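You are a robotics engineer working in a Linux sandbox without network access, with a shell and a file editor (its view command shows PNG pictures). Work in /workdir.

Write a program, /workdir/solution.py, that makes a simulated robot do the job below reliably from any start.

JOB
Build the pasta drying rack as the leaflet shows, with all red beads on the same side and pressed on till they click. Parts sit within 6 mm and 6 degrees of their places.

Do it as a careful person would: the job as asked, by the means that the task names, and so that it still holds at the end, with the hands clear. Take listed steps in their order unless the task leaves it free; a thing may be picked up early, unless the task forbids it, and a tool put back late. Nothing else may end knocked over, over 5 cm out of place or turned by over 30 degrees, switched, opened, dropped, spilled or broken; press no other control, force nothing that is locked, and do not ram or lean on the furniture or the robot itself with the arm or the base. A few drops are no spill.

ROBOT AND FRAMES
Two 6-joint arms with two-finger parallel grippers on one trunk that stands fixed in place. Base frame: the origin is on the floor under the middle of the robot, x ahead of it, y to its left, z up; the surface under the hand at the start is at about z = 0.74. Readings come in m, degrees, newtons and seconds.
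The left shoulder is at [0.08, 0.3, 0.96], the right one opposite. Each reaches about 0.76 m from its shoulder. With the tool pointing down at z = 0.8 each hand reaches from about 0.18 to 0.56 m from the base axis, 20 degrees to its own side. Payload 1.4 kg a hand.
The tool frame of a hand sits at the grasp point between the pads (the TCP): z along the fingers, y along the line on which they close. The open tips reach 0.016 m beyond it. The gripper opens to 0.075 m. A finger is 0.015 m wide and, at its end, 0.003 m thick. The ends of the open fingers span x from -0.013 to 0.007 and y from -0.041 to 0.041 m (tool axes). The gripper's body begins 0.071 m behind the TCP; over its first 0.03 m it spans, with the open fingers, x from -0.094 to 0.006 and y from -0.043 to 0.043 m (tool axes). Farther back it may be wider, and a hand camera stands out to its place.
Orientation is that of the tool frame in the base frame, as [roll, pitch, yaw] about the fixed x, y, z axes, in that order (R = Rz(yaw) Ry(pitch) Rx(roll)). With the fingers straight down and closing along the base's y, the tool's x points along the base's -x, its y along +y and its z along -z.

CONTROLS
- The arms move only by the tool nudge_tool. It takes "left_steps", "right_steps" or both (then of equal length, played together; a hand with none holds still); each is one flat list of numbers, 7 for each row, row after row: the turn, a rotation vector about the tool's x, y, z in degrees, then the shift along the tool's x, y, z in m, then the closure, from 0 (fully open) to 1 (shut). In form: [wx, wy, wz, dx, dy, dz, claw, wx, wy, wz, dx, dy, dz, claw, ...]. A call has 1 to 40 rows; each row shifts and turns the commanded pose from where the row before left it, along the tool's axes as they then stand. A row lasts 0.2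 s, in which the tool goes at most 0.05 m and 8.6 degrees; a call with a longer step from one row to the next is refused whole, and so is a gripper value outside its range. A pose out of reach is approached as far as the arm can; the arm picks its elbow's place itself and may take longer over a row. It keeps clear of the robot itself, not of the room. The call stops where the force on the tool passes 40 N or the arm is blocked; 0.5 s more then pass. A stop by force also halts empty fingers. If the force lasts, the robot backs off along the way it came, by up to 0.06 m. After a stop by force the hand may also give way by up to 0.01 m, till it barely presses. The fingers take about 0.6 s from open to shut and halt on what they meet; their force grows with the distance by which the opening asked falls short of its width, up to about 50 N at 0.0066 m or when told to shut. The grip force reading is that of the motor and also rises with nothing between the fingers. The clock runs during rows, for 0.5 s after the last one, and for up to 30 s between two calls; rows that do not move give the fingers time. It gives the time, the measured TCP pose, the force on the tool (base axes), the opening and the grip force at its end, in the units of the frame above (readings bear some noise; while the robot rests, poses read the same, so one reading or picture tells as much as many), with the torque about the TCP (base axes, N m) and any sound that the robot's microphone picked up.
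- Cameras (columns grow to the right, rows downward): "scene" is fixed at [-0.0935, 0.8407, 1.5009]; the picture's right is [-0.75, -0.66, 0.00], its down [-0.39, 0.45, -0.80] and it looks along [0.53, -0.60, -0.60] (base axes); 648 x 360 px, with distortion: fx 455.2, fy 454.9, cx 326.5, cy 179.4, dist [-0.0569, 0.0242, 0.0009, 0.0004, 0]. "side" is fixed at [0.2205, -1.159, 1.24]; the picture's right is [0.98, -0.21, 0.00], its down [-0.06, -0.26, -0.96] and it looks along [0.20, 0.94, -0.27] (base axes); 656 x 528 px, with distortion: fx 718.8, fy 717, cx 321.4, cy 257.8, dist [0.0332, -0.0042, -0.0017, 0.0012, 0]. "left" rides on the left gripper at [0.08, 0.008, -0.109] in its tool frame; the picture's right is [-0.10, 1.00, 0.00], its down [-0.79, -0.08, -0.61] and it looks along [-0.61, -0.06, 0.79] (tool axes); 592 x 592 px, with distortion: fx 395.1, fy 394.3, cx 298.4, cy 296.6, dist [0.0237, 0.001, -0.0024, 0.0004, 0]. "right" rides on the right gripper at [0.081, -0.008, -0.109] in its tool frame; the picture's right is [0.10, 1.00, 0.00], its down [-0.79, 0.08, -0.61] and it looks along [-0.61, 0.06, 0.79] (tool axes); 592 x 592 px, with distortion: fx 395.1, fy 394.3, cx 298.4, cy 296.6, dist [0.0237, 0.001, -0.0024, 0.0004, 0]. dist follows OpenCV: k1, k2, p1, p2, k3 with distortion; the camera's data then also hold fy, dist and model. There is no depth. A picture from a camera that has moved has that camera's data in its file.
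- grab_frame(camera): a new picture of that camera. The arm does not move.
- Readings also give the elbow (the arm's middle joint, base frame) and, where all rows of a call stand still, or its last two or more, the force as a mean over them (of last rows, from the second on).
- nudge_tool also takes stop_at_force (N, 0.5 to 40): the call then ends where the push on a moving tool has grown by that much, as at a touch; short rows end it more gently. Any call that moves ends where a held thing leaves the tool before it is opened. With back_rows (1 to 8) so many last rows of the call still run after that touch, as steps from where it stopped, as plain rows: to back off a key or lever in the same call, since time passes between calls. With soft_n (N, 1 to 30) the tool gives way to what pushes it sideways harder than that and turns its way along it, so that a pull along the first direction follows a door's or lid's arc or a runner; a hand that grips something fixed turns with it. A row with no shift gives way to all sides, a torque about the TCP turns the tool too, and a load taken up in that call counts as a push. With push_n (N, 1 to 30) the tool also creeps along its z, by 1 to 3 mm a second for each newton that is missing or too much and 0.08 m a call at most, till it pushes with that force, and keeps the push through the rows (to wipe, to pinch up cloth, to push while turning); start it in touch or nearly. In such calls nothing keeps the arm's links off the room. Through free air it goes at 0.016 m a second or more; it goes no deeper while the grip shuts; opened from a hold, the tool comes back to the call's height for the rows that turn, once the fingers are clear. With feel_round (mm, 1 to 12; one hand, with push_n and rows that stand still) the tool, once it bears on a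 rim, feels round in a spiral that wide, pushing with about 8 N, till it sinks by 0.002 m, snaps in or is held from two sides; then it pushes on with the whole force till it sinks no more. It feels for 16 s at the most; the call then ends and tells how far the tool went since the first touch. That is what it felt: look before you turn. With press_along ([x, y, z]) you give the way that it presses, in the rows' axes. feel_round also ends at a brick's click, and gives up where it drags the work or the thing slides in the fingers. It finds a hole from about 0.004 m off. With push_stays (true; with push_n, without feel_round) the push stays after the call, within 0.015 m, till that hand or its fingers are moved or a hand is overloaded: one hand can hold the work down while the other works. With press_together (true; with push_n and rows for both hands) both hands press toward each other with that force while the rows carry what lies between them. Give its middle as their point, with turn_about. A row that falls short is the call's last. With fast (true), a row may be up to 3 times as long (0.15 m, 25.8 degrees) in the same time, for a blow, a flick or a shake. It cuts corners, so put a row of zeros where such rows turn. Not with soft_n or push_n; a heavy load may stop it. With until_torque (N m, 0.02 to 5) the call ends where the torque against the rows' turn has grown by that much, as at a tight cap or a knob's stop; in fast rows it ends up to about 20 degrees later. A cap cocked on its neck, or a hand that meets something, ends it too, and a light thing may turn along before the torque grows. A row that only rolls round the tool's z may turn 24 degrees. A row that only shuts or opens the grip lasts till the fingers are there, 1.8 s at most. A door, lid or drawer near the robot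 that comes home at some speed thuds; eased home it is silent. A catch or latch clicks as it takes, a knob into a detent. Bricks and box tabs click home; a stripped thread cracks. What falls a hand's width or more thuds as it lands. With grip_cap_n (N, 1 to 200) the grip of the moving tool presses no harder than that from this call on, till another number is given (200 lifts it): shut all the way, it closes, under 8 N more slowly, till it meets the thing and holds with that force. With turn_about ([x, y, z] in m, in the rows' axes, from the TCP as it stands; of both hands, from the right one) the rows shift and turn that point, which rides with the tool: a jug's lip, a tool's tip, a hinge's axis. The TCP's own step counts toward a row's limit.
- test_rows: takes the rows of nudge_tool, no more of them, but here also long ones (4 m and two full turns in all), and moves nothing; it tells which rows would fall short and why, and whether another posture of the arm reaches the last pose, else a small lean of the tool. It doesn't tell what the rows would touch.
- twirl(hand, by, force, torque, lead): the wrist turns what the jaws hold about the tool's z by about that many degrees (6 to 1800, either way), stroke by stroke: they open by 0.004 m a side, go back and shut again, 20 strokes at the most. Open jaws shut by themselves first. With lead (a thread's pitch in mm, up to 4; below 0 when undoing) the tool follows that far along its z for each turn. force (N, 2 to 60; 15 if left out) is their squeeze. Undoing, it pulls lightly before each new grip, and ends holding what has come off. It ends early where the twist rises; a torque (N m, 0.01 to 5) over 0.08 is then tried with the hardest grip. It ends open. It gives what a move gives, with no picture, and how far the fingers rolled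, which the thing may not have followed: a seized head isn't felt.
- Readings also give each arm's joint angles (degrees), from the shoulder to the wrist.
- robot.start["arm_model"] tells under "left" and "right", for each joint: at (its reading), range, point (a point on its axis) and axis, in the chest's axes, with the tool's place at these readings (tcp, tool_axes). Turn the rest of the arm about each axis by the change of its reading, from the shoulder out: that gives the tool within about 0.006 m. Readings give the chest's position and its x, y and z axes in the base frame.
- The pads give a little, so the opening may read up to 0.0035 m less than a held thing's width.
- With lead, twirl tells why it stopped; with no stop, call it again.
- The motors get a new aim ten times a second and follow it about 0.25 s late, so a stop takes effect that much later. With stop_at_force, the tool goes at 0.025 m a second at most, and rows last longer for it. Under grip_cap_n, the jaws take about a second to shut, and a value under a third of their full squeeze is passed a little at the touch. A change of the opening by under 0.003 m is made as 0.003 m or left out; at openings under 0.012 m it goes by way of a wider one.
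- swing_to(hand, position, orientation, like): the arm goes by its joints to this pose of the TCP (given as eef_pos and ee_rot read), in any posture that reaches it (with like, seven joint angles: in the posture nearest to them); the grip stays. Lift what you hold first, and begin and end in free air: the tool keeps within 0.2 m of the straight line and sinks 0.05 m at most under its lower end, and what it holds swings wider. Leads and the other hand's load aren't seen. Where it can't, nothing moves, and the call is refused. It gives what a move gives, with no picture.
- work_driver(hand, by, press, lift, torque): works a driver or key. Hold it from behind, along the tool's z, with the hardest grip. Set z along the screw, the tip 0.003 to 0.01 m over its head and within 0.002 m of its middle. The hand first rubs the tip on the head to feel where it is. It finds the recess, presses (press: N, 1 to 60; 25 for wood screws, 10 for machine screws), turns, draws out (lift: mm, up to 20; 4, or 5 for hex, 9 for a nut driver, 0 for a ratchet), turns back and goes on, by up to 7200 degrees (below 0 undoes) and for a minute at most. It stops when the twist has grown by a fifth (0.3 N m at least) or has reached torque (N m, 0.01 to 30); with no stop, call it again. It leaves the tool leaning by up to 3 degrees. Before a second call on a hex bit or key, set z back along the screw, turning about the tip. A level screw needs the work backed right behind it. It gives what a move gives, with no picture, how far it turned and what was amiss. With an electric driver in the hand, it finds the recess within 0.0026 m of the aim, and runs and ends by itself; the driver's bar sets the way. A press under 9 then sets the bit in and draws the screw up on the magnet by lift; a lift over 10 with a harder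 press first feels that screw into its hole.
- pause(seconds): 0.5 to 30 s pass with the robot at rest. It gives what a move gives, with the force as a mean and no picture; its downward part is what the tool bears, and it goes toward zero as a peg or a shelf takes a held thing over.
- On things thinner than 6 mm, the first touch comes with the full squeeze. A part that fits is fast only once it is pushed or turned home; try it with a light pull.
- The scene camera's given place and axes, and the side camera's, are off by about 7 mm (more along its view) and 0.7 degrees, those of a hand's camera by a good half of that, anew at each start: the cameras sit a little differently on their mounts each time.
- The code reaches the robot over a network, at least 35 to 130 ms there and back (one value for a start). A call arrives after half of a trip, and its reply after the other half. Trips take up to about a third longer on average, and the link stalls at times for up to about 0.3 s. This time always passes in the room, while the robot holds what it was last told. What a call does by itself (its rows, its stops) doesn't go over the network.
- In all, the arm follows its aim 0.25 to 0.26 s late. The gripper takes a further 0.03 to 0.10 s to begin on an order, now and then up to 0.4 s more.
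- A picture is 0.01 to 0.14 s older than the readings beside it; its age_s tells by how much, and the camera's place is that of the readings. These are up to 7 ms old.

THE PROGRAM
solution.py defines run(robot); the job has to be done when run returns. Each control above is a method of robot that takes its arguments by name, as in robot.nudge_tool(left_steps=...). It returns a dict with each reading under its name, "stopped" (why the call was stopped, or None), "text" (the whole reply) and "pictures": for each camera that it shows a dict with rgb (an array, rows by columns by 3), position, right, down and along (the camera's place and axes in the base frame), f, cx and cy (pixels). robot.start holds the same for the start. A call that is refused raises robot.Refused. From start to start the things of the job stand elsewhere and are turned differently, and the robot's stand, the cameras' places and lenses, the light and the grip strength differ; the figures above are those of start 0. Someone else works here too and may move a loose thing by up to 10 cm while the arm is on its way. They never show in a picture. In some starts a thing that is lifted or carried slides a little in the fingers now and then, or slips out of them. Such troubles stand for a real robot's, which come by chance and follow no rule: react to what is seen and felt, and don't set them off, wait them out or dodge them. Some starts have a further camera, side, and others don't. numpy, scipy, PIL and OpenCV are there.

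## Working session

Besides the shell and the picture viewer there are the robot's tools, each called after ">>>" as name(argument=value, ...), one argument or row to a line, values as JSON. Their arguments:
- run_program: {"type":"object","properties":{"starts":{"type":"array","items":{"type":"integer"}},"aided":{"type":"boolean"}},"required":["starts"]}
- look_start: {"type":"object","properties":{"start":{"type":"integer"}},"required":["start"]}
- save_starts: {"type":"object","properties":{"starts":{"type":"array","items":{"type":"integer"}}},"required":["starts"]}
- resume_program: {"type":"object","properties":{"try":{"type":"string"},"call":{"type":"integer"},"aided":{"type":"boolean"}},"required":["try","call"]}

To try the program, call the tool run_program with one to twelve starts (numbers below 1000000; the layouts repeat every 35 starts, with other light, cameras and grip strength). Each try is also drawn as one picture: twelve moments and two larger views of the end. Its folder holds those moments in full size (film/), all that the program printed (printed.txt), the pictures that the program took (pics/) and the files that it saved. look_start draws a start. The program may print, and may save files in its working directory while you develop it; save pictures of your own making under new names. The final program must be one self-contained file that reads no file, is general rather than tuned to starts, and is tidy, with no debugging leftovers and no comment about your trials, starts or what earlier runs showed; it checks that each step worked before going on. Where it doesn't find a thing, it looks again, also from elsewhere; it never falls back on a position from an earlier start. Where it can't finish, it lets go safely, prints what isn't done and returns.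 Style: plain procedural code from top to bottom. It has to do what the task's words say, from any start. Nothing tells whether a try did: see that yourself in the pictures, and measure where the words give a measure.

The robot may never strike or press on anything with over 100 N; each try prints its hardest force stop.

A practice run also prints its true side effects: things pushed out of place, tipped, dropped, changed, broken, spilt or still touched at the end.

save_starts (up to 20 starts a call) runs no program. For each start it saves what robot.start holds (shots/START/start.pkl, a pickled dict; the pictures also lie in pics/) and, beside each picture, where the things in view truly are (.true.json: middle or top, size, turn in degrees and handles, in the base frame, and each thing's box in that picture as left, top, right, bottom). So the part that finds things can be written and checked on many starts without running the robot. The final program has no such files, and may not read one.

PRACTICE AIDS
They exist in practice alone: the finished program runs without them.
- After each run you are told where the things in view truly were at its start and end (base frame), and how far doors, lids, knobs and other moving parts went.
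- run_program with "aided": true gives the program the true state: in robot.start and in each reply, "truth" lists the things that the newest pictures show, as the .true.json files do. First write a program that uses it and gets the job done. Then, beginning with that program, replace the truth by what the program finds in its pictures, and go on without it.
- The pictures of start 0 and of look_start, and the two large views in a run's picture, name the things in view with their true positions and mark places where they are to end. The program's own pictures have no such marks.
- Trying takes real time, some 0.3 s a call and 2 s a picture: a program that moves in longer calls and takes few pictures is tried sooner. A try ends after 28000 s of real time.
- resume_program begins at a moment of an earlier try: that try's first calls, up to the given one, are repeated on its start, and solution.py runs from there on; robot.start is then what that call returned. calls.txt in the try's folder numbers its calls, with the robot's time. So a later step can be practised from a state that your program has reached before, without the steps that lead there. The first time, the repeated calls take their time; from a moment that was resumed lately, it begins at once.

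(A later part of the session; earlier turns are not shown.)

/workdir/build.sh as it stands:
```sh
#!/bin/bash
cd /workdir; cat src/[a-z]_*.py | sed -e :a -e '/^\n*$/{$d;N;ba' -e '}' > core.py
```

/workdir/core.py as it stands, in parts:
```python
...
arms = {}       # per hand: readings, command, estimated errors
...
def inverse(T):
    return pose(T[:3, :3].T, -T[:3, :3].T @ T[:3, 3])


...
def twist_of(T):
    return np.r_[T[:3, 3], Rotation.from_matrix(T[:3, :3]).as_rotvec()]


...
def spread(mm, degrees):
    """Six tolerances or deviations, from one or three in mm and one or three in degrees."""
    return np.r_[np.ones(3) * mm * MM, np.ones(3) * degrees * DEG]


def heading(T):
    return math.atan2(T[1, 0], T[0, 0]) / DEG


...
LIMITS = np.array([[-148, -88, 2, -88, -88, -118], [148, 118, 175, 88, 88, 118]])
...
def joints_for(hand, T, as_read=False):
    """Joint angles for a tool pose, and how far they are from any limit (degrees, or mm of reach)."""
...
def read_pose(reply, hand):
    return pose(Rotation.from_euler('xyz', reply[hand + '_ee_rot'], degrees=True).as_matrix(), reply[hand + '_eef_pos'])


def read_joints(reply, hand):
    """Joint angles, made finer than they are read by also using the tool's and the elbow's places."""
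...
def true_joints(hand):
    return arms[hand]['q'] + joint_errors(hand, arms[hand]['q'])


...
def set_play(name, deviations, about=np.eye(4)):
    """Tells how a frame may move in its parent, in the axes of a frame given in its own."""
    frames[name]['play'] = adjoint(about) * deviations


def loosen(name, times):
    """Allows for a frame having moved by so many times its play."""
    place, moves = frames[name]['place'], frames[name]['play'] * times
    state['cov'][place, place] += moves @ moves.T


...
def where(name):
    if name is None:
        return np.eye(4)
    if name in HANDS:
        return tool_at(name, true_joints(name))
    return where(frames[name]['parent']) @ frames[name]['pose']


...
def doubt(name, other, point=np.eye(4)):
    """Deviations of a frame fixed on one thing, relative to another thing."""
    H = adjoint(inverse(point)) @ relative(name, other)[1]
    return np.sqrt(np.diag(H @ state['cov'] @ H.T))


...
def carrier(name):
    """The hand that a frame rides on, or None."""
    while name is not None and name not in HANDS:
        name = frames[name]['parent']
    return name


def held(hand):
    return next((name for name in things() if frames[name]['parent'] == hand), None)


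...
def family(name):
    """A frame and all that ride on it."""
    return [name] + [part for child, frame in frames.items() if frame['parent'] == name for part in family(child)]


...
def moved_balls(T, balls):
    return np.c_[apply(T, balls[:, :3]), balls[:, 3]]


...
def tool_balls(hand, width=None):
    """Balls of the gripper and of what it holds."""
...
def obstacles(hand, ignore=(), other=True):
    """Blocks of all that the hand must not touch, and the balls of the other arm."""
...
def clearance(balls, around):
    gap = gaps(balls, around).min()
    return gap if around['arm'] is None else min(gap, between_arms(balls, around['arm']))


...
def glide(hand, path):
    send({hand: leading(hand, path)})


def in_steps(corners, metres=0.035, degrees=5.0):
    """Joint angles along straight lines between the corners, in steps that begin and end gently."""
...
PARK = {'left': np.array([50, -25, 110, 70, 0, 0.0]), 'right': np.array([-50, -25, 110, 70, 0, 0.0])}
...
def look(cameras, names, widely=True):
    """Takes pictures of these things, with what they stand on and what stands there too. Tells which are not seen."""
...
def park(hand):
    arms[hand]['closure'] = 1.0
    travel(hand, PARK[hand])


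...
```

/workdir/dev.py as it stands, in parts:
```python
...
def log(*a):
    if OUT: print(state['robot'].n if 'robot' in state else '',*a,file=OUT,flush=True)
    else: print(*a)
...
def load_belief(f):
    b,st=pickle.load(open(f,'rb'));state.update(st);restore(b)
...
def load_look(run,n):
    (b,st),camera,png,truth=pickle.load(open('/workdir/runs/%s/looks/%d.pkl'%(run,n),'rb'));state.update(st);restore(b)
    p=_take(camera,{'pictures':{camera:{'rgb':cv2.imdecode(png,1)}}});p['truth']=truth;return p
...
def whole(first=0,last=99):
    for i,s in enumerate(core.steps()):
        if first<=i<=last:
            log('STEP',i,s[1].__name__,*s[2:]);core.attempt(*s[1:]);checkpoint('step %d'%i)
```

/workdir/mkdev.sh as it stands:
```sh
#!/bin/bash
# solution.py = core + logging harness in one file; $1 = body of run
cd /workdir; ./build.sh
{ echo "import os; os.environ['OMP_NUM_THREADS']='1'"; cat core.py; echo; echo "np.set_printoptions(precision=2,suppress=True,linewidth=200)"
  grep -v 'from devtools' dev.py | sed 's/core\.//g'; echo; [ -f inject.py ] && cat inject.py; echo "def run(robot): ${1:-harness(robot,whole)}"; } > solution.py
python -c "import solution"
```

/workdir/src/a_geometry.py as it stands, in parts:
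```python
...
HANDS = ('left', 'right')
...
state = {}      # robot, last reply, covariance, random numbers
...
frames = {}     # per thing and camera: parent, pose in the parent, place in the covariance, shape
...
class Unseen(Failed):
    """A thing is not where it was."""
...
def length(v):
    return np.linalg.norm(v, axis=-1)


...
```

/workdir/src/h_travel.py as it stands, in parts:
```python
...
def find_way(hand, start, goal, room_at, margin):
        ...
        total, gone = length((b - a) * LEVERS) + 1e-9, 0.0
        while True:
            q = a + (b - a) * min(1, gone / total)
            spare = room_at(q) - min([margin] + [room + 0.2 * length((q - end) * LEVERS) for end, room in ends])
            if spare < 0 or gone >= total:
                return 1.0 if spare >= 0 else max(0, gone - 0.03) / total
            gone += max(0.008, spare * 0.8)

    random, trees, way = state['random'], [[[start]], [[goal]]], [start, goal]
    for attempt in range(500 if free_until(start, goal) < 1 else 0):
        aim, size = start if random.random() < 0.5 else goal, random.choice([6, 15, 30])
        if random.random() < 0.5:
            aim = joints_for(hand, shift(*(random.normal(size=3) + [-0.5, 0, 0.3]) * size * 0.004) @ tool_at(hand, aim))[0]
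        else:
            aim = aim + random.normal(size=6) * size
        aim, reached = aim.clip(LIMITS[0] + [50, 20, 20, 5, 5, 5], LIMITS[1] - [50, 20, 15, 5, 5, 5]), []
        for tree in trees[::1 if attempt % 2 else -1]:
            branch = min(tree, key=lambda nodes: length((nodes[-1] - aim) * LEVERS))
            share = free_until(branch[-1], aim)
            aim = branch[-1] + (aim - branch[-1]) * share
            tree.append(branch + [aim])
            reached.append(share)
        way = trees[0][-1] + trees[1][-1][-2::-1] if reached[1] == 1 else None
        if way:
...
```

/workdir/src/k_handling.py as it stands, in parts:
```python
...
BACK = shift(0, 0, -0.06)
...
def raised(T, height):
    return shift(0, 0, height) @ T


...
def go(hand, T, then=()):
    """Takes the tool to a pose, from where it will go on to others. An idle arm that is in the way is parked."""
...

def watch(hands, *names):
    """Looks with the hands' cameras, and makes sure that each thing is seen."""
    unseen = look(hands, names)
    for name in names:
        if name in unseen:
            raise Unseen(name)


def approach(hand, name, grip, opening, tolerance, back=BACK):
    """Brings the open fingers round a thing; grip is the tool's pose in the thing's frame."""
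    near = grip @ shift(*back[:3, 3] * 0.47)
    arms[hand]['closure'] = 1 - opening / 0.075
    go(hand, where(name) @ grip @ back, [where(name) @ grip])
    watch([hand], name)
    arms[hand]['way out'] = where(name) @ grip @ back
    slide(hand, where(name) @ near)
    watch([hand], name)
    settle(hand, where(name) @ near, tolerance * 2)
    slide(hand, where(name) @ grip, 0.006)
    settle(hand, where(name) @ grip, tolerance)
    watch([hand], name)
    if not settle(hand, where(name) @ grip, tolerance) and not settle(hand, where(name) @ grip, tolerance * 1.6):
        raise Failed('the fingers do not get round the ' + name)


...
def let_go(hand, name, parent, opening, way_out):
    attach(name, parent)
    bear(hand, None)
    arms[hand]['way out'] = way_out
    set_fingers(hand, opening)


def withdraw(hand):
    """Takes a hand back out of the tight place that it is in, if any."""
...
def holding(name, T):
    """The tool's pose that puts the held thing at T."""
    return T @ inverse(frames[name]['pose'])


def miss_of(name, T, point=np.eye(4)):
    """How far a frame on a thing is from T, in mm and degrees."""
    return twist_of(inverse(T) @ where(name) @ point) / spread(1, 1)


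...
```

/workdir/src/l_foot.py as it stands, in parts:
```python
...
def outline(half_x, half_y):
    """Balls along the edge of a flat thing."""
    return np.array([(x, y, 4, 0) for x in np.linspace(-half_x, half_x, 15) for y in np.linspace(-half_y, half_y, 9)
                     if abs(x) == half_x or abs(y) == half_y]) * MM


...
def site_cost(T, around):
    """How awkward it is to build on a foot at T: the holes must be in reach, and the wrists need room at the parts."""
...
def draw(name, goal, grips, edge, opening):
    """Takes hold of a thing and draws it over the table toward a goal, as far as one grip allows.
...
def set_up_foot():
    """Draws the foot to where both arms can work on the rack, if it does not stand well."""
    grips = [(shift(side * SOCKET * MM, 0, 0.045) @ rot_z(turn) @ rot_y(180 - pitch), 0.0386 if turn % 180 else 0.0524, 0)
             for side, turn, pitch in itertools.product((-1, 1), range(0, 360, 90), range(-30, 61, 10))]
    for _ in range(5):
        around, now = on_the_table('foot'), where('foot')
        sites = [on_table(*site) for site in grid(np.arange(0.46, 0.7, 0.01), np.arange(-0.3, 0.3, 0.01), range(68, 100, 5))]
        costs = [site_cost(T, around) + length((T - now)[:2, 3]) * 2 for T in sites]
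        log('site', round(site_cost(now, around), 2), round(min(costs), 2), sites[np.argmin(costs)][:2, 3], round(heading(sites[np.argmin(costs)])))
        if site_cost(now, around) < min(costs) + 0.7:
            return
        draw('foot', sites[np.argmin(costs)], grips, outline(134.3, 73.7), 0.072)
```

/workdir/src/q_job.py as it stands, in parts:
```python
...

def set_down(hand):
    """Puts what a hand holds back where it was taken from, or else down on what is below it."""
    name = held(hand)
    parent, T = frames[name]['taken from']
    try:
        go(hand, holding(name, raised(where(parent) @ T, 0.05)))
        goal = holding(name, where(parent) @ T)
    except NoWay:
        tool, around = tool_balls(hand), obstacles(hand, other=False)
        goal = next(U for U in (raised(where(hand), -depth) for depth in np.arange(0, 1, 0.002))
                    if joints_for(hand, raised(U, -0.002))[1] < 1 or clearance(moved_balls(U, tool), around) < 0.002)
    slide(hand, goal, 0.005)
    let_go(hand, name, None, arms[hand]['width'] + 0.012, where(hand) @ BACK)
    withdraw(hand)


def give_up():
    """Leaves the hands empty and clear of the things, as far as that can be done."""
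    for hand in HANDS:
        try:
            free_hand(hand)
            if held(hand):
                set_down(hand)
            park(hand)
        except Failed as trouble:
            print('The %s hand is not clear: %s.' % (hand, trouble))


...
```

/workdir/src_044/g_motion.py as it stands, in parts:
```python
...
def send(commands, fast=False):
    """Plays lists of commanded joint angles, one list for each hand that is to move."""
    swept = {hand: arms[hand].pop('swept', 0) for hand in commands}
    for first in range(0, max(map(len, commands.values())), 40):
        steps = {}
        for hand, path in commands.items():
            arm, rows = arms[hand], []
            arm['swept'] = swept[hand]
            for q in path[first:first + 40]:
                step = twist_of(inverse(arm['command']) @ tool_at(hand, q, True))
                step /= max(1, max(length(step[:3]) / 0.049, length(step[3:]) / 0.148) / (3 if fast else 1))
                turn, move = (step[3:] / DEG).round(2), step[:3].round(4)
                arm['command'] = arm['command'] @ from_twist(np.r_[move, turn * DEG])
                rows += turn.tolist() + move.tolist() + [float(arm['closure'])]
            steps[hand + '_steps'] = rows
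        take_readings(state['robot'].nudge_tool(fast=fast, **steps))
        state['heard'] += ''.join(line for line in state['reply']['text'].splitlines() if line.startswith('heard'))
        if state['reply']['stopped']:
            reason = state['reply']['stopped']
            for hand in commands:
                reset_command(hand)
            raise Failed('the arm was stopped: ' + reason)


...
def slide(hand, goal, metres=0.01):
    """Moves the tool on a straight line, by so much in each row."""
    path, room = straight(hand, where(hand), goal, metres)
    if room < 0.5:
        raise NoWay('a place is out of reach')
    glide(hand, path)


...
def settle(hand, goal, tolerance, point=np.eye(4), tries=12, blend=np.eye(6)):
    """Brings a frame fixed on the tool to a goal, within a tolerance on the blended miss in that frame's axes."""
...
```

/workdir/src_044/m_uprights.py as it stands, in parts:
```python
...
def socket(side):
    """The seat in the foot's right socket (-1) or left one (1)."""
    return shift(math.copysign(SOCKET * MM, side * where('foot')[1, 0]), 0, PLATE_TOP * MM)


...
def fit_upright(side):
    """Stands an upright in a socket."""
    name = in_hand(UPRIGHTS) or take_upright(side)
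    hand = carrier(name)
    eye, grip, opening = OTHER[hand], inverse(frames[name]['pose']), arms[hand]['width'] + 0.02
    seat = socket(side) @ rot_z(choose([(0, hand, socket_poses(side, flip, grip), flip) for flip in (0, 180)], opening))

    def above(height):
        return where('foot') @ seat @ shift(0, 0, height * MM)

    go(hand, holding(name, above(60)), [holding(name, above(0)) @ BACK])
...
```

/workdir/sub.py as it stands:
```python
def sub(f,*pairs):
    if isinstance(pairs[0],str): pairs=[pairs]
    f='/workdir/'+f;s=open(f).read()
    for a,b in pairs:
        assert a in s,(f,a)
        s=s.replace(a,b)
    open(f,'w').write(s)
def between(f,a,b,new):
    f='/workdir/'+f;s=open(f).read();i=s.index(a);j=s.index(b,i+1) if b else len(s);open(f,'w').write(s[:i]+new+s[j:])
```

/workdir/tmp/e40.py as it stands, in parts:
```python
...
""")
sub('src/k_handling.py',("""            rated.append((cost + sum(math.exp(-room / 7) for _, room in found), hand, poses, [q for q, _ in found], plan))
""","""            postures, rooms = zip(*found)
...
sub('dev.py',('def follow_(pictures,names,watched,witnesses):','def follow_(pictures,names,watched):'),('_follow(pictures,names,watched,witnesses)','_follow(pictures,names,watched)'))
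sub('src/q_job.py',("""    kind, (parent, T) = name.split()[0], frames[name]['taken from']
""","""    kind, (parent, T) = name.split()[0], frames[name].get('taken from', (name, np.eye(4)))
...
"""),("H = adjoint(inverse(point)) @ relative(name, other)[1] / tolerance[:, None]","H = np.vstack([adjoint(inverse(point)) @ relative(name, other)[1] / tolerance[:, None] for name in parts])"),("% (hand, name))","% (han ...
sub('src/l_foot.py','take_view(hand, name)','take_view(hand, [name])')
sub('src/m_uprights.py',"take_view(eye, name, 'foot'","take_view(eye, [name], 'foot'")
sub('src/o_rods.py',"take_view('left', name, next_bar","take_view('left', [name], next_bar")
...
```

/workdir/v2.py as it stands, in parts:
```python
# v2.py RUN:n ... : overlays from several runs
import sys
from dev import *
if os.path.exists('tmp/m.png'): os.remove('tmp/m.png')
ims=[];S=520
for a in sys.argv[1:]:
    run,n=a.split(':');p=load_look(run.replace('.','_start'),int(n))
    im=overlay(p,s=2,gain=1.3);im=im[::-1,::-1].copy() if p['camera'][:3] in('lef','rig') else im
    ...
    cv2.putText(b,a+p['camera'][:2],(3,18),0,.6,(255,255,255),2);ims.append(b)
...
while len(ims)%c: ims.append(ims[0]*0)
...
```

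```bash
cd /workdir; python - <<'E'
from dev import *
import glob
R=pickle.load(open('runs/039_start6/rows.pkl','rb'))
load_belief(sorted(glob.glob('runs/039_start6/ck_*.pkl'))[-1])
for i,(n,k,r,c) in enumerate(R):
    if k!='grab_frame' and (535<n<545 or 579<n<586):
        print(n,k,'%.1f'%r['time'],read_joints(r,'right').round(0),joints_for('right',c['right'],True)[0].round(0),(twist_of(inverse(c['right'])@read_pose(r,'right'))/spread(1,1)).round(0))
R=pickle.load(open('runs/049_start144/rows.pkl','rb'))
print([k for k in R[505][2]], [ (n,k) for n,k,r,c in R if n==507])
r=[r for n,k,r,c in R if n==507][0];print({k:v for k,v in r.items() if k!='text' and not k.startswith('right')})
load_belief(sorted(glob.glob('runs/049_start144/ck_4*.pkl'))[-1]);print(arms['left']['errors'])
E
```

```text
536 nudge_tool 1178.7 [ 32.  49.  37.  87.  -7. -49.] [ 33.  51.  32.  90.  -8. -48.] [ 4.  0. -2. -0. -1. -0.]
537 nudge_tool 1181.3 [ 32.  49.  36.  88.  -7. -49.] [ 34.  60.  16.  98.  -8. -47.] [15. -1. -3.  0. -1. -0.]
540 nudge_tool 1184.7 [ 31.  45.  44.  84.  -7. -49.] [ 33.  52.  32.  89.  -7. -48.] [16.  1. -3.  0. -1. -0.]
581 nudge_tool 1276.2 [ 33.  47.  43.  87. -14. -45.] [ 36.  62.  16. 101. -15. -42.] [24. -3.  4. -0. -1. -0.]
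584 nudge_tool 1279.0 [ 31.  43.  51.  84. -14. -48.] [ 33.  47.  43.  87. -14. -45.] [25. -0. 10. -1.  1. -0.]
585 nudge_tool 1280.5 [ 28.  40.  59.  80. -14. -50.] [ 31.  43.  51.  84. -14. -48.] [25. -1. 11. -1.  1. -0.]
['stopped', 'text', 'time', 'left_eef_pos', 'left_ee_rot', 'left_ft_force', 'left_ft_torque', 'left_width', 'left_grasp_force', 'left_joint angles', 'left_elbow', 'right_eef_pos', 'right_ee_rot', 'right_ft_force', 'right_ft_torque', 'right_width', 'right_grasp_force', 'right_joint angles', 'right_elbow', "left joints allow a turn about the tool's z of", 'chest position', 'chest axes'] [(507, 'nudge_tool')]
{'stopped': None, 'time': 1219.3, 'left_eef_pos': [0.0594, 0.4648, 1.0792], 'left_ee_rot': [172.2, 26.0, -145.5], 'left_ft_force': [0.4, 0.4, 2.5], 'left_ft_torque': [0.05, 0.09, -0.01], 'left_width': 0.0, 'left_grasp_force': 36.9, 'left_joint angles': [-96.6, -30.5, 0.0, 103.6, 86.9, 71.3, -57.0], 'left_elbow': [0.0729, 0.1871, 1.187], 'left hand out of reach, approached as far as the arm can': 'row 30 (row 30: joint 4 at its end (1 is at the shoulder); short by 0.015 m and 2.0 degrees)', "left joints allow a turn about the tool's z of": [20.0, -40.0], 'chest position': [0.0001, 0.0, 0.96], 'chest axes': [[1.0, 0.0, 0.0], [0.0, 1.0, 0.0], [0.0, 0.0, 1.0]]}
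[ 0.59 -0.14  0.27 -4.71 -1.27 -4.61  0.14  0.01  0.01  0.01  0.02 -0.03  0.02  0.36]
```

```bash
cd /workdir; for f in runs/0{3[3-9],4[0-9]}_*/out.txt; do awk -v f=$(dirname $f | cut -d/ -f2) '/STEP/{s=$3" "$4} /  look /{for(i=4;i<=NF;i++) if($i ~ /^d[0-9]/){split(substr($i,2),a,"/"); split($(i-1),b,":"); if(a[1]>28) print f,$1,"step",s,b[1],$i}} /not seen where/{print f,$1,"step",s,$4,$5,"unseen"}' $f; done | grep -v "^048" | head -70; awk '$1>=170 && $1<=215' runs/049_start146/out.txt | cut -c1-170
```

```text
033_start10 326 step 6 fit_rod rod 4 unseen
033_start10 333 step 6 fit_rod rod 4 unseen
033_start10 336 step 6 fit_rod rod 4 unseen
033_start10 336 step 6 fit_rod rod 4 unseen
033_start44 210 step 5 fit_rod rod 4 unseen
034_start0 119 step 4 place_tray tray is unseen
034_start0 402 step 7 fit_rod rod 3 unseen
034_start10 265 step 6 fit_rod rod 4 unseen
034_start10 298 step 6 fit_rod rod 4 unseen
034_start43 112 step 4 place_tray tray is unseen
034_start43 210 step 5 fit_rod rod 5 unseen
034_start43 260 step 5 fit_rod rod 5 unseen
034_start43 419 step 7 fit_rod rod 4 unseen
034_start43 634 step 8 fit_rod rod 3 unseen
034_start43 651 step 8 fit_rod rod 3 unseen
034_start48 236 step 5 fit_rod rod 5 unseen
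034_start48 245 step 5 fit_rod rod 5 unseen
034_start48 334 step 5 fit_rod rod 5 unseen
034_start48 334 step 5 fit_rod rod 5 unseen
034_start57 182 step 5 fit_rod rod 0 unseen
034_start57 480 step 9 fit_rod rod 4 unseen
034_start57 488 step 9 fit_rod rod 4 unseen
034_start57 595 step 10 fit_rod upright 1 unseen
034_start57 603 step 10 fit_rod rod 5 unseen
034_start66 33 step 2 fit_upright upright 0 unseen
034_start66 298 step 6 fit_rod rod 5 unseen
034_start66 477 step 8 fit_rod upright 1 unseen
034_start66 536 step 8 fit_rod rod 3 unseen
034_start7 219 step 5 fit_rod rod 5 unseen
034_start7 230 step 5 fit_rod rod 5 unseen
039_start1 735 step 13 fit_bead bead 1 unseen
039_start48 143 step 4 place_tray tray is unseen
039_start48 161 step 4 place_tray tray is unseen
039_start5 417 step 7 fit_rod upright 1 unseen
039_start54 658 step 11 fit_bead upright 0 unseen
039_start6 583 step 9 fit_rod rod 4 unseen
039_start63 669 step 11 fit_bead rod 5 unseen
039_start63 676 step 11 fit_bead rod 5 unseen
039_start63 683 step 11 fit_bead rod 5 unseen
039_start63 690 step 11 fit_bead rod 5 unseen
039_start63 697 step 11 fit_bead rod 5 unseen
039_start63 697 step 11 fit_bead rod 5 unseen
039_start7 517 step 9 fit_rod rod 1 unseen
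040_start16 33 step 2 fit_upright upright 1 unseen
040_start21 19 step 1 set_up_foot foot is unseen
040_start25 19 step 1 set_up_foot foot is unseen
040_start43 954 step 16 fit_bead bead 5 unseen
043_start65 238 step 4 place_tray tray is unseen
044_start121 39 step 2 fit_upright upright 1 unseen
044_start131 118 step 4 place_tray tray d66.8/3.1
044_start131 132 step 4 place_tray tray is unseen
044_start131 138 step 4 place_tray tray is unseen
044_start131 140 step 4 place_tray tray is unseen
044_start131 142 step 4 place_tray tray is unseen
044_start131 144 step 4 place_tray tray is unseen
044_start131 144 step 4 place_tray tray is unseen
044_start135 171 step 4 place_tray tray is unseen
044_start135 182 step 4 place_tray tray is unseen
044_start135 193 step 4 place_tray tray is unseen
044_start135 209 step 4 place_tray tray is unseen
044_start135 220 step 4 place_tray tray is unseen
044_start135 220 step 4 place_tray tray is unseen
044_start60 708 step 12 fit_bead rod 4 unseen
044_start64 927 step 17 place_tray tray is unseen
046_start131 119 step 4 place_tray tray is unseen
049_start143 32 step 2 fit_upright foot d62.1/1.4
049_start144 583 step 11 fit_bead bead 1 unseen
049_start145 636 step 12 fit_bead bead 4 unseen
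049_start146 190 step 5 fit_rod upright 1 unseen
171   look rl rod0:0.60/83,0.95/158 d0.1/0.0 foot:0.41/102,0.72/332 d0.1/0.0 upright1:0.00/0,0.72/332 d0.0/0.1
171   doubt [1.  0.9]
174   doubt [0.9 0.6]
176   surprise 1.3
179   look rl rod0:0.56/83,0.80/40 d0.1/0.1 foot:0.41/112,0.86/487 d0.2/0.1 upright1:0.00/0,0.80/282 d0.0/0.1
179   doubt [0.7 0.8]
181   doubt [0.7 0.6]
183   surprise 0.7
185   pushed [ 7.1  0.1 -0.5 -0.1  0.  -0.2]
187   look rl rod0:0.58/83,0.86/59 d0.2/0.4 foot:0.58/115,0.92/305 d1.2/0.0 upright1:0.00/0,0.84/119 d0.0/1.3
187   seen [ 0.5  1.5  0.7 -0.3  0.  -0. ] aim [ 0.7 -0.1  1.1  0.1 -0.1  0. ]
190   look rl rod0:0.67/83,0.84/59 d0.1/0.1 foot:0.52/124,0.66/302 d0.2/0.0 upright1:0.08/8,0.21/119 d0.0/0.0
190 TROUBLE the upright 1 is not seen where it should be
190 CK trouble t=490 cpu=114
195 guess foot 0.78 [0.56 0.04 0.74]
195 choose 2.03 15
195 spin -40 88
199   look rl rod0:0.59/80,0.50/27 d0.2/0.9 foot:0.48/70,0.83/471 d1.5/0.2 upright1:0.00/0,0.83/471 d0.1/0.2
204   look rl rod0:0.64/80,0.42/14 d0.1/0.1 foot:0.50/112,0.84/472 d0.2/0.1 upright1:0.00/0,0.84/472 d0.0/0.2
204   doubt [0.7 0.6]
206   doubt [0.7 0.6]
208   surprise 2.8
211   wide rod 0 1 0.48 0.73
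211   look rl rod0:0.69/85,0.84/53 d0.8/1.6 foot:0.49/96,0.93/566 d0.1/0.0 upright1:0.00/0,0.92/334 d0.0/0.0
211   doubt [0.8 1. ]
213   doubt [0.7 0.6]
```

```bash
cd /workdir; python - <<'E'
from dev import *
import glob
for n in (17,32,33):
    load_belief('runs/049_start143/ck_%d.pkl'%n);T=where('foot');print(n,T[:3,3].round(3),heading(T),doubt('foot',None)/spread(1,1))
print(sorted(int(x.split('/')[-1][:-4]) for x in glob.glob('runs/049_start143/looks/*.pkl')))
E
sed -n 24,42p runs/049_start143/calls.txt | tr '\n' ';'; for r in 034_start66 040_start16 044_start121; do echo $r; awk '$1>=24 && $1<=48' runs/$r/out.txt | cut -c1-150 | head -16; done; python v2.py 049.143:31 049.143:32
```

```text
17 [0.56 0.04 0.74] -95.78965279358636 [1.58 1.58 0.38 0.05 0.05 0.22]
32 [0.61 0.01 0.74] -94.49941687333288 [1.62 1.8  0.37 0.05 0.05 0.27]
33 [0.61 0.01 0.74] -94.49941687333288 [1.62 1.8  0.37 0.05 0.05 0.27]
[0, 2, 4, 6, 8, 12, 14, 16, 19, 21, 23, 26, 31, 32]
24 74.6 s nudge_tool;25 76.8 s nudge_tool;26 76.9 s grab_frame;27 99.0 s nudge_tool;28 101.9 s nudge_tool;29 112.8 s nudge_tool;30 116.7 s nudge_tool;31 116.8 s grab_frame;32 116.8 s grab_frame;33 121.3 s nudge_tool;34 136.8 s nudge_tool;35 139.8 s nudge_tool;36 141.3 s nudge_tool;37 143.7 s nudge_tool;38 152.8 s nudge_tool;39 154.1 s nudge_tool;40 162.8 s nudge_tool;41 166.7 s nudge_tool;034_start66
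24   width 0.0388
28   look r foot:0.87/262 d2.2/0.1
28 site 4.74 4.61 [ 0.64 -0.01] 89
28 CK step 1 t=83 cpu=21
28 STEP 2 fit_upright -1
28 choose 1.71 41
31   look l holder:0.75/552 d0.3/0.0 upright0:0.63/271 d0.5/5.7
33   look l holder:0.55/595 d8.0/2.7 upright0:0.21/292 d0.1/0.1
33 TROUBLE the upright 0 is not seen where it should be
33 CK trouble t=105 cpu=24
39 guess holder 0.64 [0.64 0.25 0.74]
39 choose 2.87 36
42   look l holder:0.88/360 d0.1/0.0 upright0:0.93/116 d1.2/3.5
44   look l holder:0.84/398 d0.1/0.0 upright0:0.84/142 d0.2/0.1
46   look l holder:0.83/417 d0.1/0.0 upright0:0.83/173 d0.0/0.1
47   width 0.0156
040_start16
24   width 0.0386
29   look r foot:0.82/387 d1.2/1.7
29 site 1.6 1.48 [ 0.6  -0.03] 83
29 CK step 1 t=92 cpu=19
29 STEP 2 fit_upright -1
29 choose 1.7 84
31   wide upright 1 1 0.0 0.73
31   look l holder:0.77/483 d1.2/0.2 upright1:0.76/265 d0.6/5.8
33   look l holder:0.14/486 d0.0/0.0 upright1:0.11/169 d0.0/0.0
33 TROUBLE the upright 1 is not seen where it should be
33 CK trouble t=106 cpu=20
39 guess holder 0.61 [0.52 0.21 0.74]
39 choose 3.13 119
42   look l holder:0.51/368 d0.4/0.1 upright0:0.86/128 d0.1/0.1
44   look l holder:0.56/446 d0.1/0.0 upright0:0.82/186 d0.0/0.0
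47   look l holder:0.56/454 d0.1/0.0 upright0:0.90/181 d0.0/0.1
044_start121
25   look r foot:0.81/229 d0.3/0.0
27   look r foot:0.77/251 d0.2/0.0
29   look r foot:0.71/272 d0.1/0.0
30   width 0.0387
35   look r foot:0.76/345 d0.5/1.3
35 site 1.59 1.51 [ 0.6  -0.03] 83
35 CK step 1 t=113 cpu=25
35 STEP 2 fit_upright -1
35 choose 1.86 86
37   wide upright 1 1 0.0 0.84
37   look l holder:0.69/483 d0.6/0.0 upright1:0.86/274 d0.7/6.2
39   look l holder:0.18/591 d0.0/0.0 upright1:0.14/296 d0.0/0.0
39 TROUBLE the upright 1 is not seen where it should be
39 CK trouble t=128 cpu=27
45 guess holder 0.72 [0.53 0.2  0.74]
45 choose 4.16 117
```

```bash
cd /workdir; cp -r src src_049; python - <<'E'
from sub import *
sub('src/g_motion.py',"""        if state['reply']['stopped']:
            reason = state['reply']['stopped']
            for hand in commands:""","""        reason = state['reply']['stopped'] or next((key for key in state['reply'] if 'out of reach' in key), None)
        if reason:
            for hand in commands:""")
sub('src/h_travel.py',"""    random, trees, way = state['random'], [[[start]], [[goal]]], [start, goal]
""","""    random, trees, way, offsets = state['random'], [[[start]], [[goal]]], [start, goal], arms[hand]['errors'][:6]
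    low, high = LIMITS[0] + [50, 20, 20, 5, 5, 5] + offsets.clip(0), LIMITS[1] - [50, 20, 15, 5, 5, 5] + offsets.clip(None, 0)
""")
sub('src/h_travel.py',"aim.clip(LIMITS[0] + [50, 20, 20, 5, 5, 5], LIMITS[1] - [50, 20, 15, 5, 5, 5]), []","aim.clip(low, high), []")
between('src/k_handling.py','def watch(','def approach','''def watch(hands, *names):
    """Looks with the hands' cameras, and makes sure that each thing is seen, and that nobody has moved it."""
    before, unseen = list(map(where, names)), look(hands, names)
    for name, T in zip(names, before):
        if name in unseen or length((where(name) - T)[:3, 3]) > 0.025 and not carrier(name):
            raise Unseen(name)


''')
between('src/q_job.py','def set_down','def give_up','')
sub('src/k_handling.py','def miss_of(','''def set_down(hand):
    """Puts what a hand holds back where it was taken from, or else down on what is below it."""
    name = held(hand)
    parent, T = frames[name]['taken from']
    try:
        go(hand, holding(name, raised(where(parent) @ T, 0.05)))
        look([hand], [name])
        for height in (0.036, 0.03, 0.025, 0.02):
            settle(hand, raised(where(parent) @ T, height), spread([0.6, 0.6, 1.5], 1), frames[name]['pose'])
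        goal = holding(name, where(parent) @ T)
    except NoWay:
        parent, tool, around = None, tool_balls(hand), obstacles(hand, other=False)
        goal = next(U for U in (raised(where(hand), -depth) for depth in np.arange(0, 1, 0.002))
                    if joints_for(hand, raised(U, -0.002))[1] < 1 or clearance(moved_balls(U, tool), around) < 0.002)
    slide(hand, goal, 0.005)
    let_go(hand, name, parent, arms[hand]['width'] + 0.012, where(hand) @ BACK)
    set_play(name, spread(1.5, 2))
    loosen(name, 1)
    withdraw(hand)


def miss_of(''')
sub('src/l_foot.py',"""        if site_cost(now, around) < min(costs) + 0.7:
            return
        draw('foot', sites[np.argmin(costs)], grips, outline(134.3, 73.7), 0.072)
""","""        if site_cost(now, around) < min(costs) + 0.7 or family('foot')[1:]:
            break
        draw('foot', sites[np.argmin(costs)], grips, outline(134.3, 73.7), 0.072)
    state['site'] = where('foot')
""")
sub('src/l_foot.py','"""Draws the foot to where both','"""Draws the bare foot to where both')
sub('src/m_uprights.py','''    """Stands an upright in a socket."""
''','''    """Stands an upright in a socket. If someone has moved the foot, its site and the grip are chosen anew."""
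    if length((where('foot') - state['site'])[:2, 3]) > 0.02:
        for hand in filter(held, HANDS):
            set_down(hand)
        set_up_foot()
''')
E
./mkdev.sh; grep -n "class \|Unseen" -A2 src/a_geometry.py | head -30; cat src/n_tray.py | sed -n 60,132p
```

```text
27:class Failed(Exception):
28-    """A step did not work."""
29-
--
31:class NoWay(Failed):
32-    """An arm cannot get to a place; nothing has moved."""
33-
--
35:class Unseen(Failed):
36-    """A thing is not where it was."""
37-


def tray_plan():
    """Chooses how to take the tray. While all ways are awkward, it draws the tray nearer."""
    for most in (4, 5, 6) if frames['tray']['parent'] is None and where('tray')[2, 3] < TABLE + 0.004 else ():
        try:
            return choose(taking_tray(), 0.02, ['tray'], most)
        except NoWay:
            with contextlib.suppress(NoWay):
                bring_tray_near()
    return choose(taking_tray(), 0.02, ['tray'])


def take_tray():
    if frames['tray']['parent'] != 'foot':
        take_view('left', ['tray'])
        watch(['left'], 'tray')
    hand, grip, lean = tray_plan()
    approach(hand, 'tray', lean @ grip, 0.02, spread([3, 2, 2], [1.5, 3, 1.5]))
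    pinch(hand, 'tray', 0.002)
    frames['tray']['pose'] = frames['tray']['pose'] @ lean
    clasp(hand, 'tray', grip, True)
    slide(hand, raised(where(hand), 0.05))
    watch([hand], 'tray')


def lay_tray():
    """Lays the held tray on the foot. Seen from one end only, it seems some 2 mm farther off than it is."""
    hand, grip = carrier('tray'), inverse(frames['tray']['pose'])
    flip, tilt = choose(laying(hand, [grip]), 0.02)
    sight = tray_place(flip) - tray_place(flip) @ grip @ frames[hand + ' camera']['pose']
    log('tilt', tilt)

    def tray_at(out, height):
        return shift(*unit(sight[:2, 3]) * 2 * MM, 0) @ tray_place(flip, out, height) @ tipped(grip, tilt)

    way = [holding('tray', tray_at(out, height)) for out, height in ((150, 45), (70, 45), (0, 45), (0, 0))]
    go(hand, way[0], way)
    watch([hand], 'tray')
    slide(hand, holding('tray', tray_at(0, 45)), 0.007)
    arms[hand]['way out'] = where(hand)
    for height in (40, 10, 2, -2):
        watch([hand], 'tray', 'foot')
        log(' ', height, miss_of('tray', tray_at(0, 0)).round(1))
        slide(hand, holding('tray', tray_at(0, height)), 0.005)
        if height > 0:
            settle(hand, tray_at(0, height), spread([1.2, 1.2, 2], 1.2), frames['tray']['pose'])
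    let_go(hand, 'tray', 'foot', 0.015 + tilt / 4000, raised(where(hand), 0.04))
    put('tray', 'foot', inverse(where('foot')) @ tray_place(flip), spread([4, 4, 0.3], [0.2, 0.2, 2]))
    withdraw(hand)


def tray_miss():
    """Looks with both hands how many mm or degrees the tray lies off the middle of the foot."""
    for hand in HANDS:
        take_view(hand, ['tray'], 'foot')
    watch(HANDS, 'tray')
    miss = min((miss_of('tray', tray_place(flip)) for flip in (0, 180)), key=length)
    log('tray', miss.round(1))
    return max(length(miss[:3]), length(miss[3:]))


def place_tray(*tolerances):
    """Lays the tray on the foot, again and again till it lies within the next of these tolerances."""
    for allowed in tolerances:
        if frames['tray']['parent'] != 'foot' or tray_miss() > allowed:
            if not in_hand(['tray']):
                take_tray()
            lay_tray()
        else:
            return
    if tray_miss() > 5.5:
        raise Failed('the tray is off the middle')
```

```bash
cd /workdir; cat > inject.py <<'E'
def test():
    whole(1,3)
    for h in HANDS: park(h)
    q=PARK['left']+[0,0,0,32,0,0]
    try: glide('left',in_steps([true_joints('left'),q,PARK['left']+[10,0,0,0,0,0]]))
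    except Failed as e: log('caught',e)
    park('left');log('div',twist_of(inverse(arms['left']['command'])@read_pose(state['reply'],'left'))/spread(1,1),true_joints('left'))
E
./mkdev.sh "harness(robot,test,'049_start143/ck_17.pkl')"; rm inject.py
```

```text
(no output)
```

>>> resume_program(
  try="049_start143",
  call=17,
)

```text
start 143: the program ran to its end; ended at 529 s after 218 calls; force stops 0; side effects: none; picture: runs/050_start143/film.png
truly, at the start (base frame, m): pasta rack foot middle [0.563, 0.044, 0.766], turned -96.0 degrees; flour tray middle [0.511, 0.496, 0.749], turned 32.0 degrees; rack upright middle [0.565, 0.327, 0.867], turned -60.0 degrees; rack upright middle [0.597, 0.272, 0.867], turned -60.0 degrees; drying rod middle [0.498, -0.193, 0.763], turned -91.0 degrees; drying rod middle [0.497, -0.233, 0.763], turned -91.0 degrees; drying rod middle [0.496, -0.273, 0.763], turned -91.0 degrees; drying rod middle [0.495, -0.313, 0.763], turned -91.0 degrees; drying rod middle [0.495, -0.353, 0.763], turned -91.0 degrees; drying rod middle [0.494, -0.393, 0.763], turned -91.0 degrees; end bead middle [0.412, 0.268, 0.757], turned 172.0 degrees; end bead middle [0.405, 0.214, 0.757], turned 172.0 degrees; end bead middle [0.398, 0.161, 0.757], turned 172.0 degrees; end bead middle [0.391, 0.107, 0.757], turned 172.0 degrees; end bead middle [0.384, 0.054, 0.757], turned 172.0 degrees; end bead middle [0.378, 0.0, 0.757], turned -7.0 degrees
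truly, at the end (base frame, m): pasta rack foot middle [0.606, 0.014, 0.766], turned -100.0 degrees; flour tray middle [0.511, 0.496, 0.749], turned 32.0 degrees; rack upright middle [0.589, -0.089, 0.873], turned -100.0 degrees; rack upright middle [0.624, 0.118, 0.873], turned -100.0 degrees; drying rod middle [0.498, -0.193, 0.763], turned -91.0 degrees; drying rod middle [0.497, -0.233, 0.763], turned -91.0 degrees; drying rod middle [0.496, -0.273, 0.763], turned -91.0 degrees; drying rod middle [0.495, -0.313, 0.763], turned -91.0 degrees; drying rod middle [0.495, -0.353, 0.763], turned -91.0 degrees; drying rod middle [0.494, -0.393, 0.763], turned -91.0 degrees; end bead middle [0.412, 0.268, 0.757], turned 172.0 degrees; end bead middle [0.405, 0.214, 0.757], turned 172.0 degrees; end bead middle [0.398, 0.161, 0.757], turned 172.0 degrees; end bead middle [0.391, 0.107, 0.757], turned 172.0 degrees; end bead middle [0.384, 0.054, 0.757], turned 172.0 degrees; end bead middle [0.378, 0.0, 0.757], turned -7.0 degrees
```

```bash
cd /workdir; grep -v "  look" runs/050_start143/out.txt | cut -c1-220 | head -70
```

```text
17 replay dq [ 0.01  0.03  0.01 -0.01 -0.01  0.  ] [-0.01  0.02 -0.02 -0.01 -0.03 -0.01]
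17 STEP 1 set_up_foot
17 site 1.07 0.53 [0.58 0.03] 83
17 CK step 1 t=57 cpu=4
17 STEP 2 fit_upright -1
17 choose 0.51 122
25   width 0.0156
27 choose 0.02 1
33   wide foot 4 0.0 0.79
33 TROUBLE the foot is not seen where it should be
33 CK trouble t=117 cpu=21
37 guess foot 0.75 [ 0.64 -0.01  0.74]
66 site 3.39 0.62 [0.59 0.03] 83
66 choose 1.3 21
75   width 0.0386
79 site 2.52 0.56 [0.59 0.03] 83
79 choose 0.8 54
88   width 0.0386
92 site 1.75 0.55 [0.59 0.03] 83
92 choose 0.7 54
101   width 0.0386
105 site 1.64 0.55 [0.59 0.03] 83
105 choose 0.7 54
113   width 0.0386
117 site 1.33 0.54 [0.59 0.03] 83
117 choose 0.6 54
125   width 0.0386
129 choose 1.08 45
133 TROUBLE the upright 1 is not seen where it should be
133 CK trouble t=306 cpu=65
139 guess holder 0.66 [0.58 0.3  0.74]
145 guess holder 0.64 [0.58 0.3  0.74]
145 choose 4.31 51
148   wide upright 1 4 0.0 0.74
150   wide upright 1 1 0.0 0.83
155   width 0.0156
157 choose 0.05 1
166   42 [-0.8 -0.6 41.4  0.3  0.4 -0.3]
169   37 [ 0.5 -0.2 37.1  0.5  0.3 -0.4]
172   32 [ 0.   0.2 33.1  0.6  0.6 -0.4]
179   26 [-0.3 -0.8 27.5  0.6  0.5 -0.9]
181   12 [ 0.5 -0.6 15.1 -0.  -0.1 -0.1]
183   0 [ 0.4 -0.7 -0.   0.1  0.  -0.1]
185   -6 [ 0.6 -1.9 -1.  -0.4 -0.2 -0.1]
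189 upright [ 0.6 -1.4 -0.7 -0.1 -0.   0.1]
189 CK step 2 t=434 cpu=101
189 STEP 3 fit_upright 1
189 choose 0.46 62
191   wide upright 0 1 0.0 0.9
196   width 0.0156
198 choose 0.01 1
206   42 [ 0.2  0.4 41.8  0.4 -0.1 -0.1]
208   37 [ 0.2 -0.  35.5  0.8 -0.2 -0. ]
214   32 [ 0.2  0.1 31.8  0.8 -0.2 -0.1]
217   26 [-0.5 -0.4 27.5  0.8 -0.2 -0.1]
219   12 [-0.2  0.2  8.7  0.4 -0.1 -0.1]
221   0 [-0.1 -0.4  0.3 -0.  -0.  -0.1]
223   wide upright 0 1 0.49 0.77
223   -6 [ 0.5 -1.   0.1  0.1 -0.3 -0.1]
227 upright [ 1.2 -1.2  0.3 -0.  -0.2 -0. ]
227 CK step 3 t=492 cpu=111
233    >> left hand out of reach, approached as far as the arm can: row 4 (row 4: joint 4 at its end (1 is at the shoulder); short by 0.003 m and 1.0 degrees)
234 caught the arm was stopped: left hand out of reach, approached as far as the arm can
235 div [ 8.54 -2.42  3.63  0.54  2.33 -0.11] [ 50.19 -25.07 109.89  70.19   0.49   0.37]
235 CK end t=529 cpu=113
```

```bash
cd /workdir; awk '$1>=33 && $1<=156' runs/050_start143/out.txt | cut -c1-170; python - <<'E'
from dev import *
import glob
ns=sorted(int(x.split('/')[-1][:-4]) for x in glob.glob('runs/050_start143/looks/*.pkl'))
for n in ns:
    if n>156: break
    load_look('050_start143',n);F=where('foot');U=where('upright 1');print(n,(F[:2,3]*1000).round(0),round(heading(F),1),frames['upright 1']['parent'],(twist_of(inverse(where('holder'))@U)/spread(1,1)).round(1))
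E
```

```text
33   wide foot 4 0.0 0.79
33   look rl upright1:0.79/79,0.77/421 d1.3/0.2 foot:0.79/227,0.00/0 d62.3/1.4
33 TROUBLE the foot is not seen where it should be
33 CK trouble t=117 cpu=21
37 guess foot 0.75 [ 0.64 -0.01  0.74]
40   look l upright1:0.75/421 d0.0/0.0
66 site 3.39 0.62 [0.59 0.03] 83
66 choose 1.3 21
70   look r foot:0.71/245 d0.6/0.0
72   look r foot:0.76/262 d0.3/0.0
74   look r foot:0.82/277 d0.4/0.1
75   width 0.0386
79   look r foot:0.75/242 d1.3/0.5
79 site 2.52 0.56 [0.59 0.03] 83
79 choose 0.8 54
82   look r foot:0.77/248 d0.5/0.1
84   look r foot:0.83/262 d0.2/0.1
87   look r foot:0.81/281 d0.5/0.1
88   width 0.0386
92   look r foot:0.79/245 d2.8/1.1
92 site 1.75 0.55 [0.59 0.03] 83
92 choose 0.7 54
95   look r foot:0.76/246 d2.1/0.2
97   look r foot:0.80/260 d0.5/0.0
100   look r foot:0.76/277 d0.2/0.1
101   width 0.0386
105   look r foot:0.78/246 d3.2/0.9
105 site 1.64 0.55 [0.59 0.03] 83
105 choose 0.7 54
108   look r foot:0.75/247 d0.5/0.1
110   look r foot:0.76/262 d0.2/0.0
112   look r foot:0.81/276 d0.3/0.1
113   width 0.0386
117   look r foot:0.77/245 d2.3/0.8
117 site 1.33 0.54 [0.59 0.03] 83
117 choose 0.6 54
120   look r foot:0.78/248 d0.4/0.1
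122   look r foot:0.76/261 d0.2/0.0
124   look r foot:0.74/276 d0.4/0.1
125   width 0.0386
129   look r foot:0.77/245 d1.8/0.6
129 choose 1.08 45
131   look l holder:0.82/458 d0.3/0.0 upright1:0.86/342 d1.0/5.7
133   look l holder:0.07/475 d0.0/0.0 upright1:0.06/387 d0.0/0.0
133 TROUBLE the upright 1 is not seen where it should be
133 CK trouble t=306 cpu=65
139 guess holder 0.66 [0.58 0.3  0.74]
145 guess holder 0.64 [0.58 0.3  0.74]
145 choose 4.31 51
148   wide upright 1 4 0.0 0.74
148   look r holder:0.41/492 d0.0/0.0 upright1:0.74/248 d3.2/0.6
150   wide upright 1 1 0.0 0.83
150   look r holder:0.46/552 d0.0/0.0 upright1:0.83/282 d1.0/0.3
154   look r holder:0.46/617 d0.0/0.0 upright1:0.77/332 d0.7/0.1
155   width 0.0156
19 [562.  44.] -95.8 holder [32.1 -0.  12.1  0.1 -0.1 -0.1]
21 [563.  44.] -95.8 holder [32.1 -0.1 12.1  0.1 -0.1 -0.1]
24 [563.  44.] -95.8 holder [32.1 -0.2 12.1  0.1 -0.2 -0. ]
27 [563.  44.] -95.8 left [33.5  2.5 59.5  0.7 -0.6 -0.3]
32 [563.  44.] -95.9 left [-297.9  203.1   76.6    0.    -0.3  -35.5]
33 [563.  44.] -95.9 left [-297.9  203.1   76.6    0.    -0.3  -35.5]
34 [611.   5.] -94.5 left [-295.6  202.6   75.7    0.2   -0.6  -35.4]
35 [611.   5.] -94.5 left [-295.6  202.6   75.7    0.2   -0.6  -35.4]
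36 [611.   5.] -94.5 left [-295.6  202.6   75.7    0.2   -0.6  -35.4]
37 [611.   5.] -94.5 left [-295.6  202.6   75.7    0.2   -0.6  -35.4]
40 [637. -13.] -93.3 left [31.   2.5 58.9  0.6 -0.2 -0.1]
70 [637. -13.] -93.3 holder [31.6 -0.4 13.  -0.  -0.2  0. ]
72 [637. -12.] -93.4 holder [31.5 -0.4 13.  -0.  -0.1  0. ]
74 [638. -12.] -93.4 holder [31.5 -0.4 13.  -0.  -0.1  0. ]
79 [611.  10.] -101.7 holder [31.5 -0.4 13.  -0.  -0.1  0. ]
82 [612.   9.] -102.1 holder [31.5 -0.4 13.  -0.  -0.1  0. ]
84 [612.  10.] -102.1 holder [31.5 -0.4 13.  -0.  -0.1  0. ]
87 [611.  10.] -102.0 holder [31.5 -0.4 13.  -0.  -0.1  0. ]
92 [607.  14.] -100.4 holder [31.5 -0.4 13.  -0.  -0.1  0. ]
95 [609.  12.] -101.4 holder [31.5 -0.4 13.  -0.  -0.1  0. ]
97 [608.  13.] -101.2 holder [31.5 -0.4 13.  -0.  -0.1  0. ]
100 [608.  13.] -101.2 holder [31.5 -0.4 13.  -0.  -0.1  0. ]
105 [607.  15.] -100.4 holder [31.5 -0.4 13.  -0.  -0.1  0. ]
108 [609.  12.] -101.3 holder [31.5 -0.4 13.  -0.  -0.1  0. ]
110 [608.  12.] -101.2 holder [31.5 -0.4 13.  -0.  -0.1  0. ]
112 [608.  13.] -101.2 holder [31.5 -0.4 13.  -0.  -0.1  0. ]
117 [606.  15.] -99.9 holder [31.5 -0.4 13.  -0.  -0.1  0. ]
120 [607.  14.] -100.7 holder [31.4 -0.4 13.  -0.  -0.1  0. ]
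122 [607.  14.] -100.6 holder [31.5 -0.4 13.  -0.  -0.1  0. ]
124 [607.  14.] -100.6 holder [31.5 -0.4 13.  -0.  -0.1  0. ]
129 [605.  16.] -99.7 holder [31.5 -0.4 13.  -0.  -0.1  0. ]
131 [606.  15.] -100.2 holder [31.4 -0.4 13.  -0.  -0.1  0. ]
133 [606.  15.] -100.2 holder [32.3 -0.1 12.6  0.3 -5.8  0.6]
136 [606.  15.] -100.2 holder [32.3 -0.1 12.6  0.3 -5.8  0.6]
137 [606.  15.] -100.2 holder [32.3 -0.1 12.6  0.3 -5.8  0.6]
138 [606.  15.] -100.2 holder [32.3 -0.1 12.6  0.3 -5.8  0.6]
139 [606.  15.] -100.2 holder [32.3 -0.1 12.6  0.3 -5.8  0.6]
141 [606.  15.] -100.2 holder [32.3 -0.1 12.6  0.3 -5.8  0.6]
143 [606.  15.] -100.2 holder [32.3 -0.1 12.6  0.3 -5.8  0.6]
145 [606.  15.] -100.2 holder [32.3 -0.1 12.6  0.3 -5.8  0.6]
148 [606.  15.] -100.2 holder [32.8 -0.3 12.7  0.2 -5.9  0.5]
150 [606.  15.] -100.2 holder [33.4  2.8 13.3  0.1 -5.4  0.8]
154 [606.  15.] -100.2 holder [34.2  2.4 13.   0.1 -5.7  0.7]
```

```bash
cd /workdir; cat v2.py | head -30; python v2.py 050.143:131 050.143:133 050.143:148 044.121:37 044.121:39 050.143:154
```

```text
# v2.py RUN:n ... : overlays from several runs
import sys
from dev import *
if os.path.exists('tmp/m.png'): os.remove('tmp/m.png')
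ims=[];S=520
for a in sys.argv[1:]:
    run,n=a.split(':');p=load_look(run.replace('.','_start'),int(n))
    im=overlay(p,s=2,gain=1.3);im=im[::-1,::-1].copy() if p['camera'][:3] in('lef','rig') else im
    f=S/max(im.shape);im=cv2.resize(im,None,fx=f,fy=f,interpolation=cv2.INTER_AREA);b=np.zeros((S,S,3),np.uint8);b[:im.shape[0],:im.shape[1]]=im[:S,:S]
    cv2.putText(b,a+p['camera'][:2],(3,18),0,.6,(255,255,255),2);ims.append(b)
c=2 if len(ims) in(2,4) else min(3,len(ims))
while len(ims)%c: ims.append(ims[0]*0)
cv2.imwrite('tmp/m.png',np.vstack([np.hstack(ims[i:i+c]) for i in range(0,len(ims),c)]))
```

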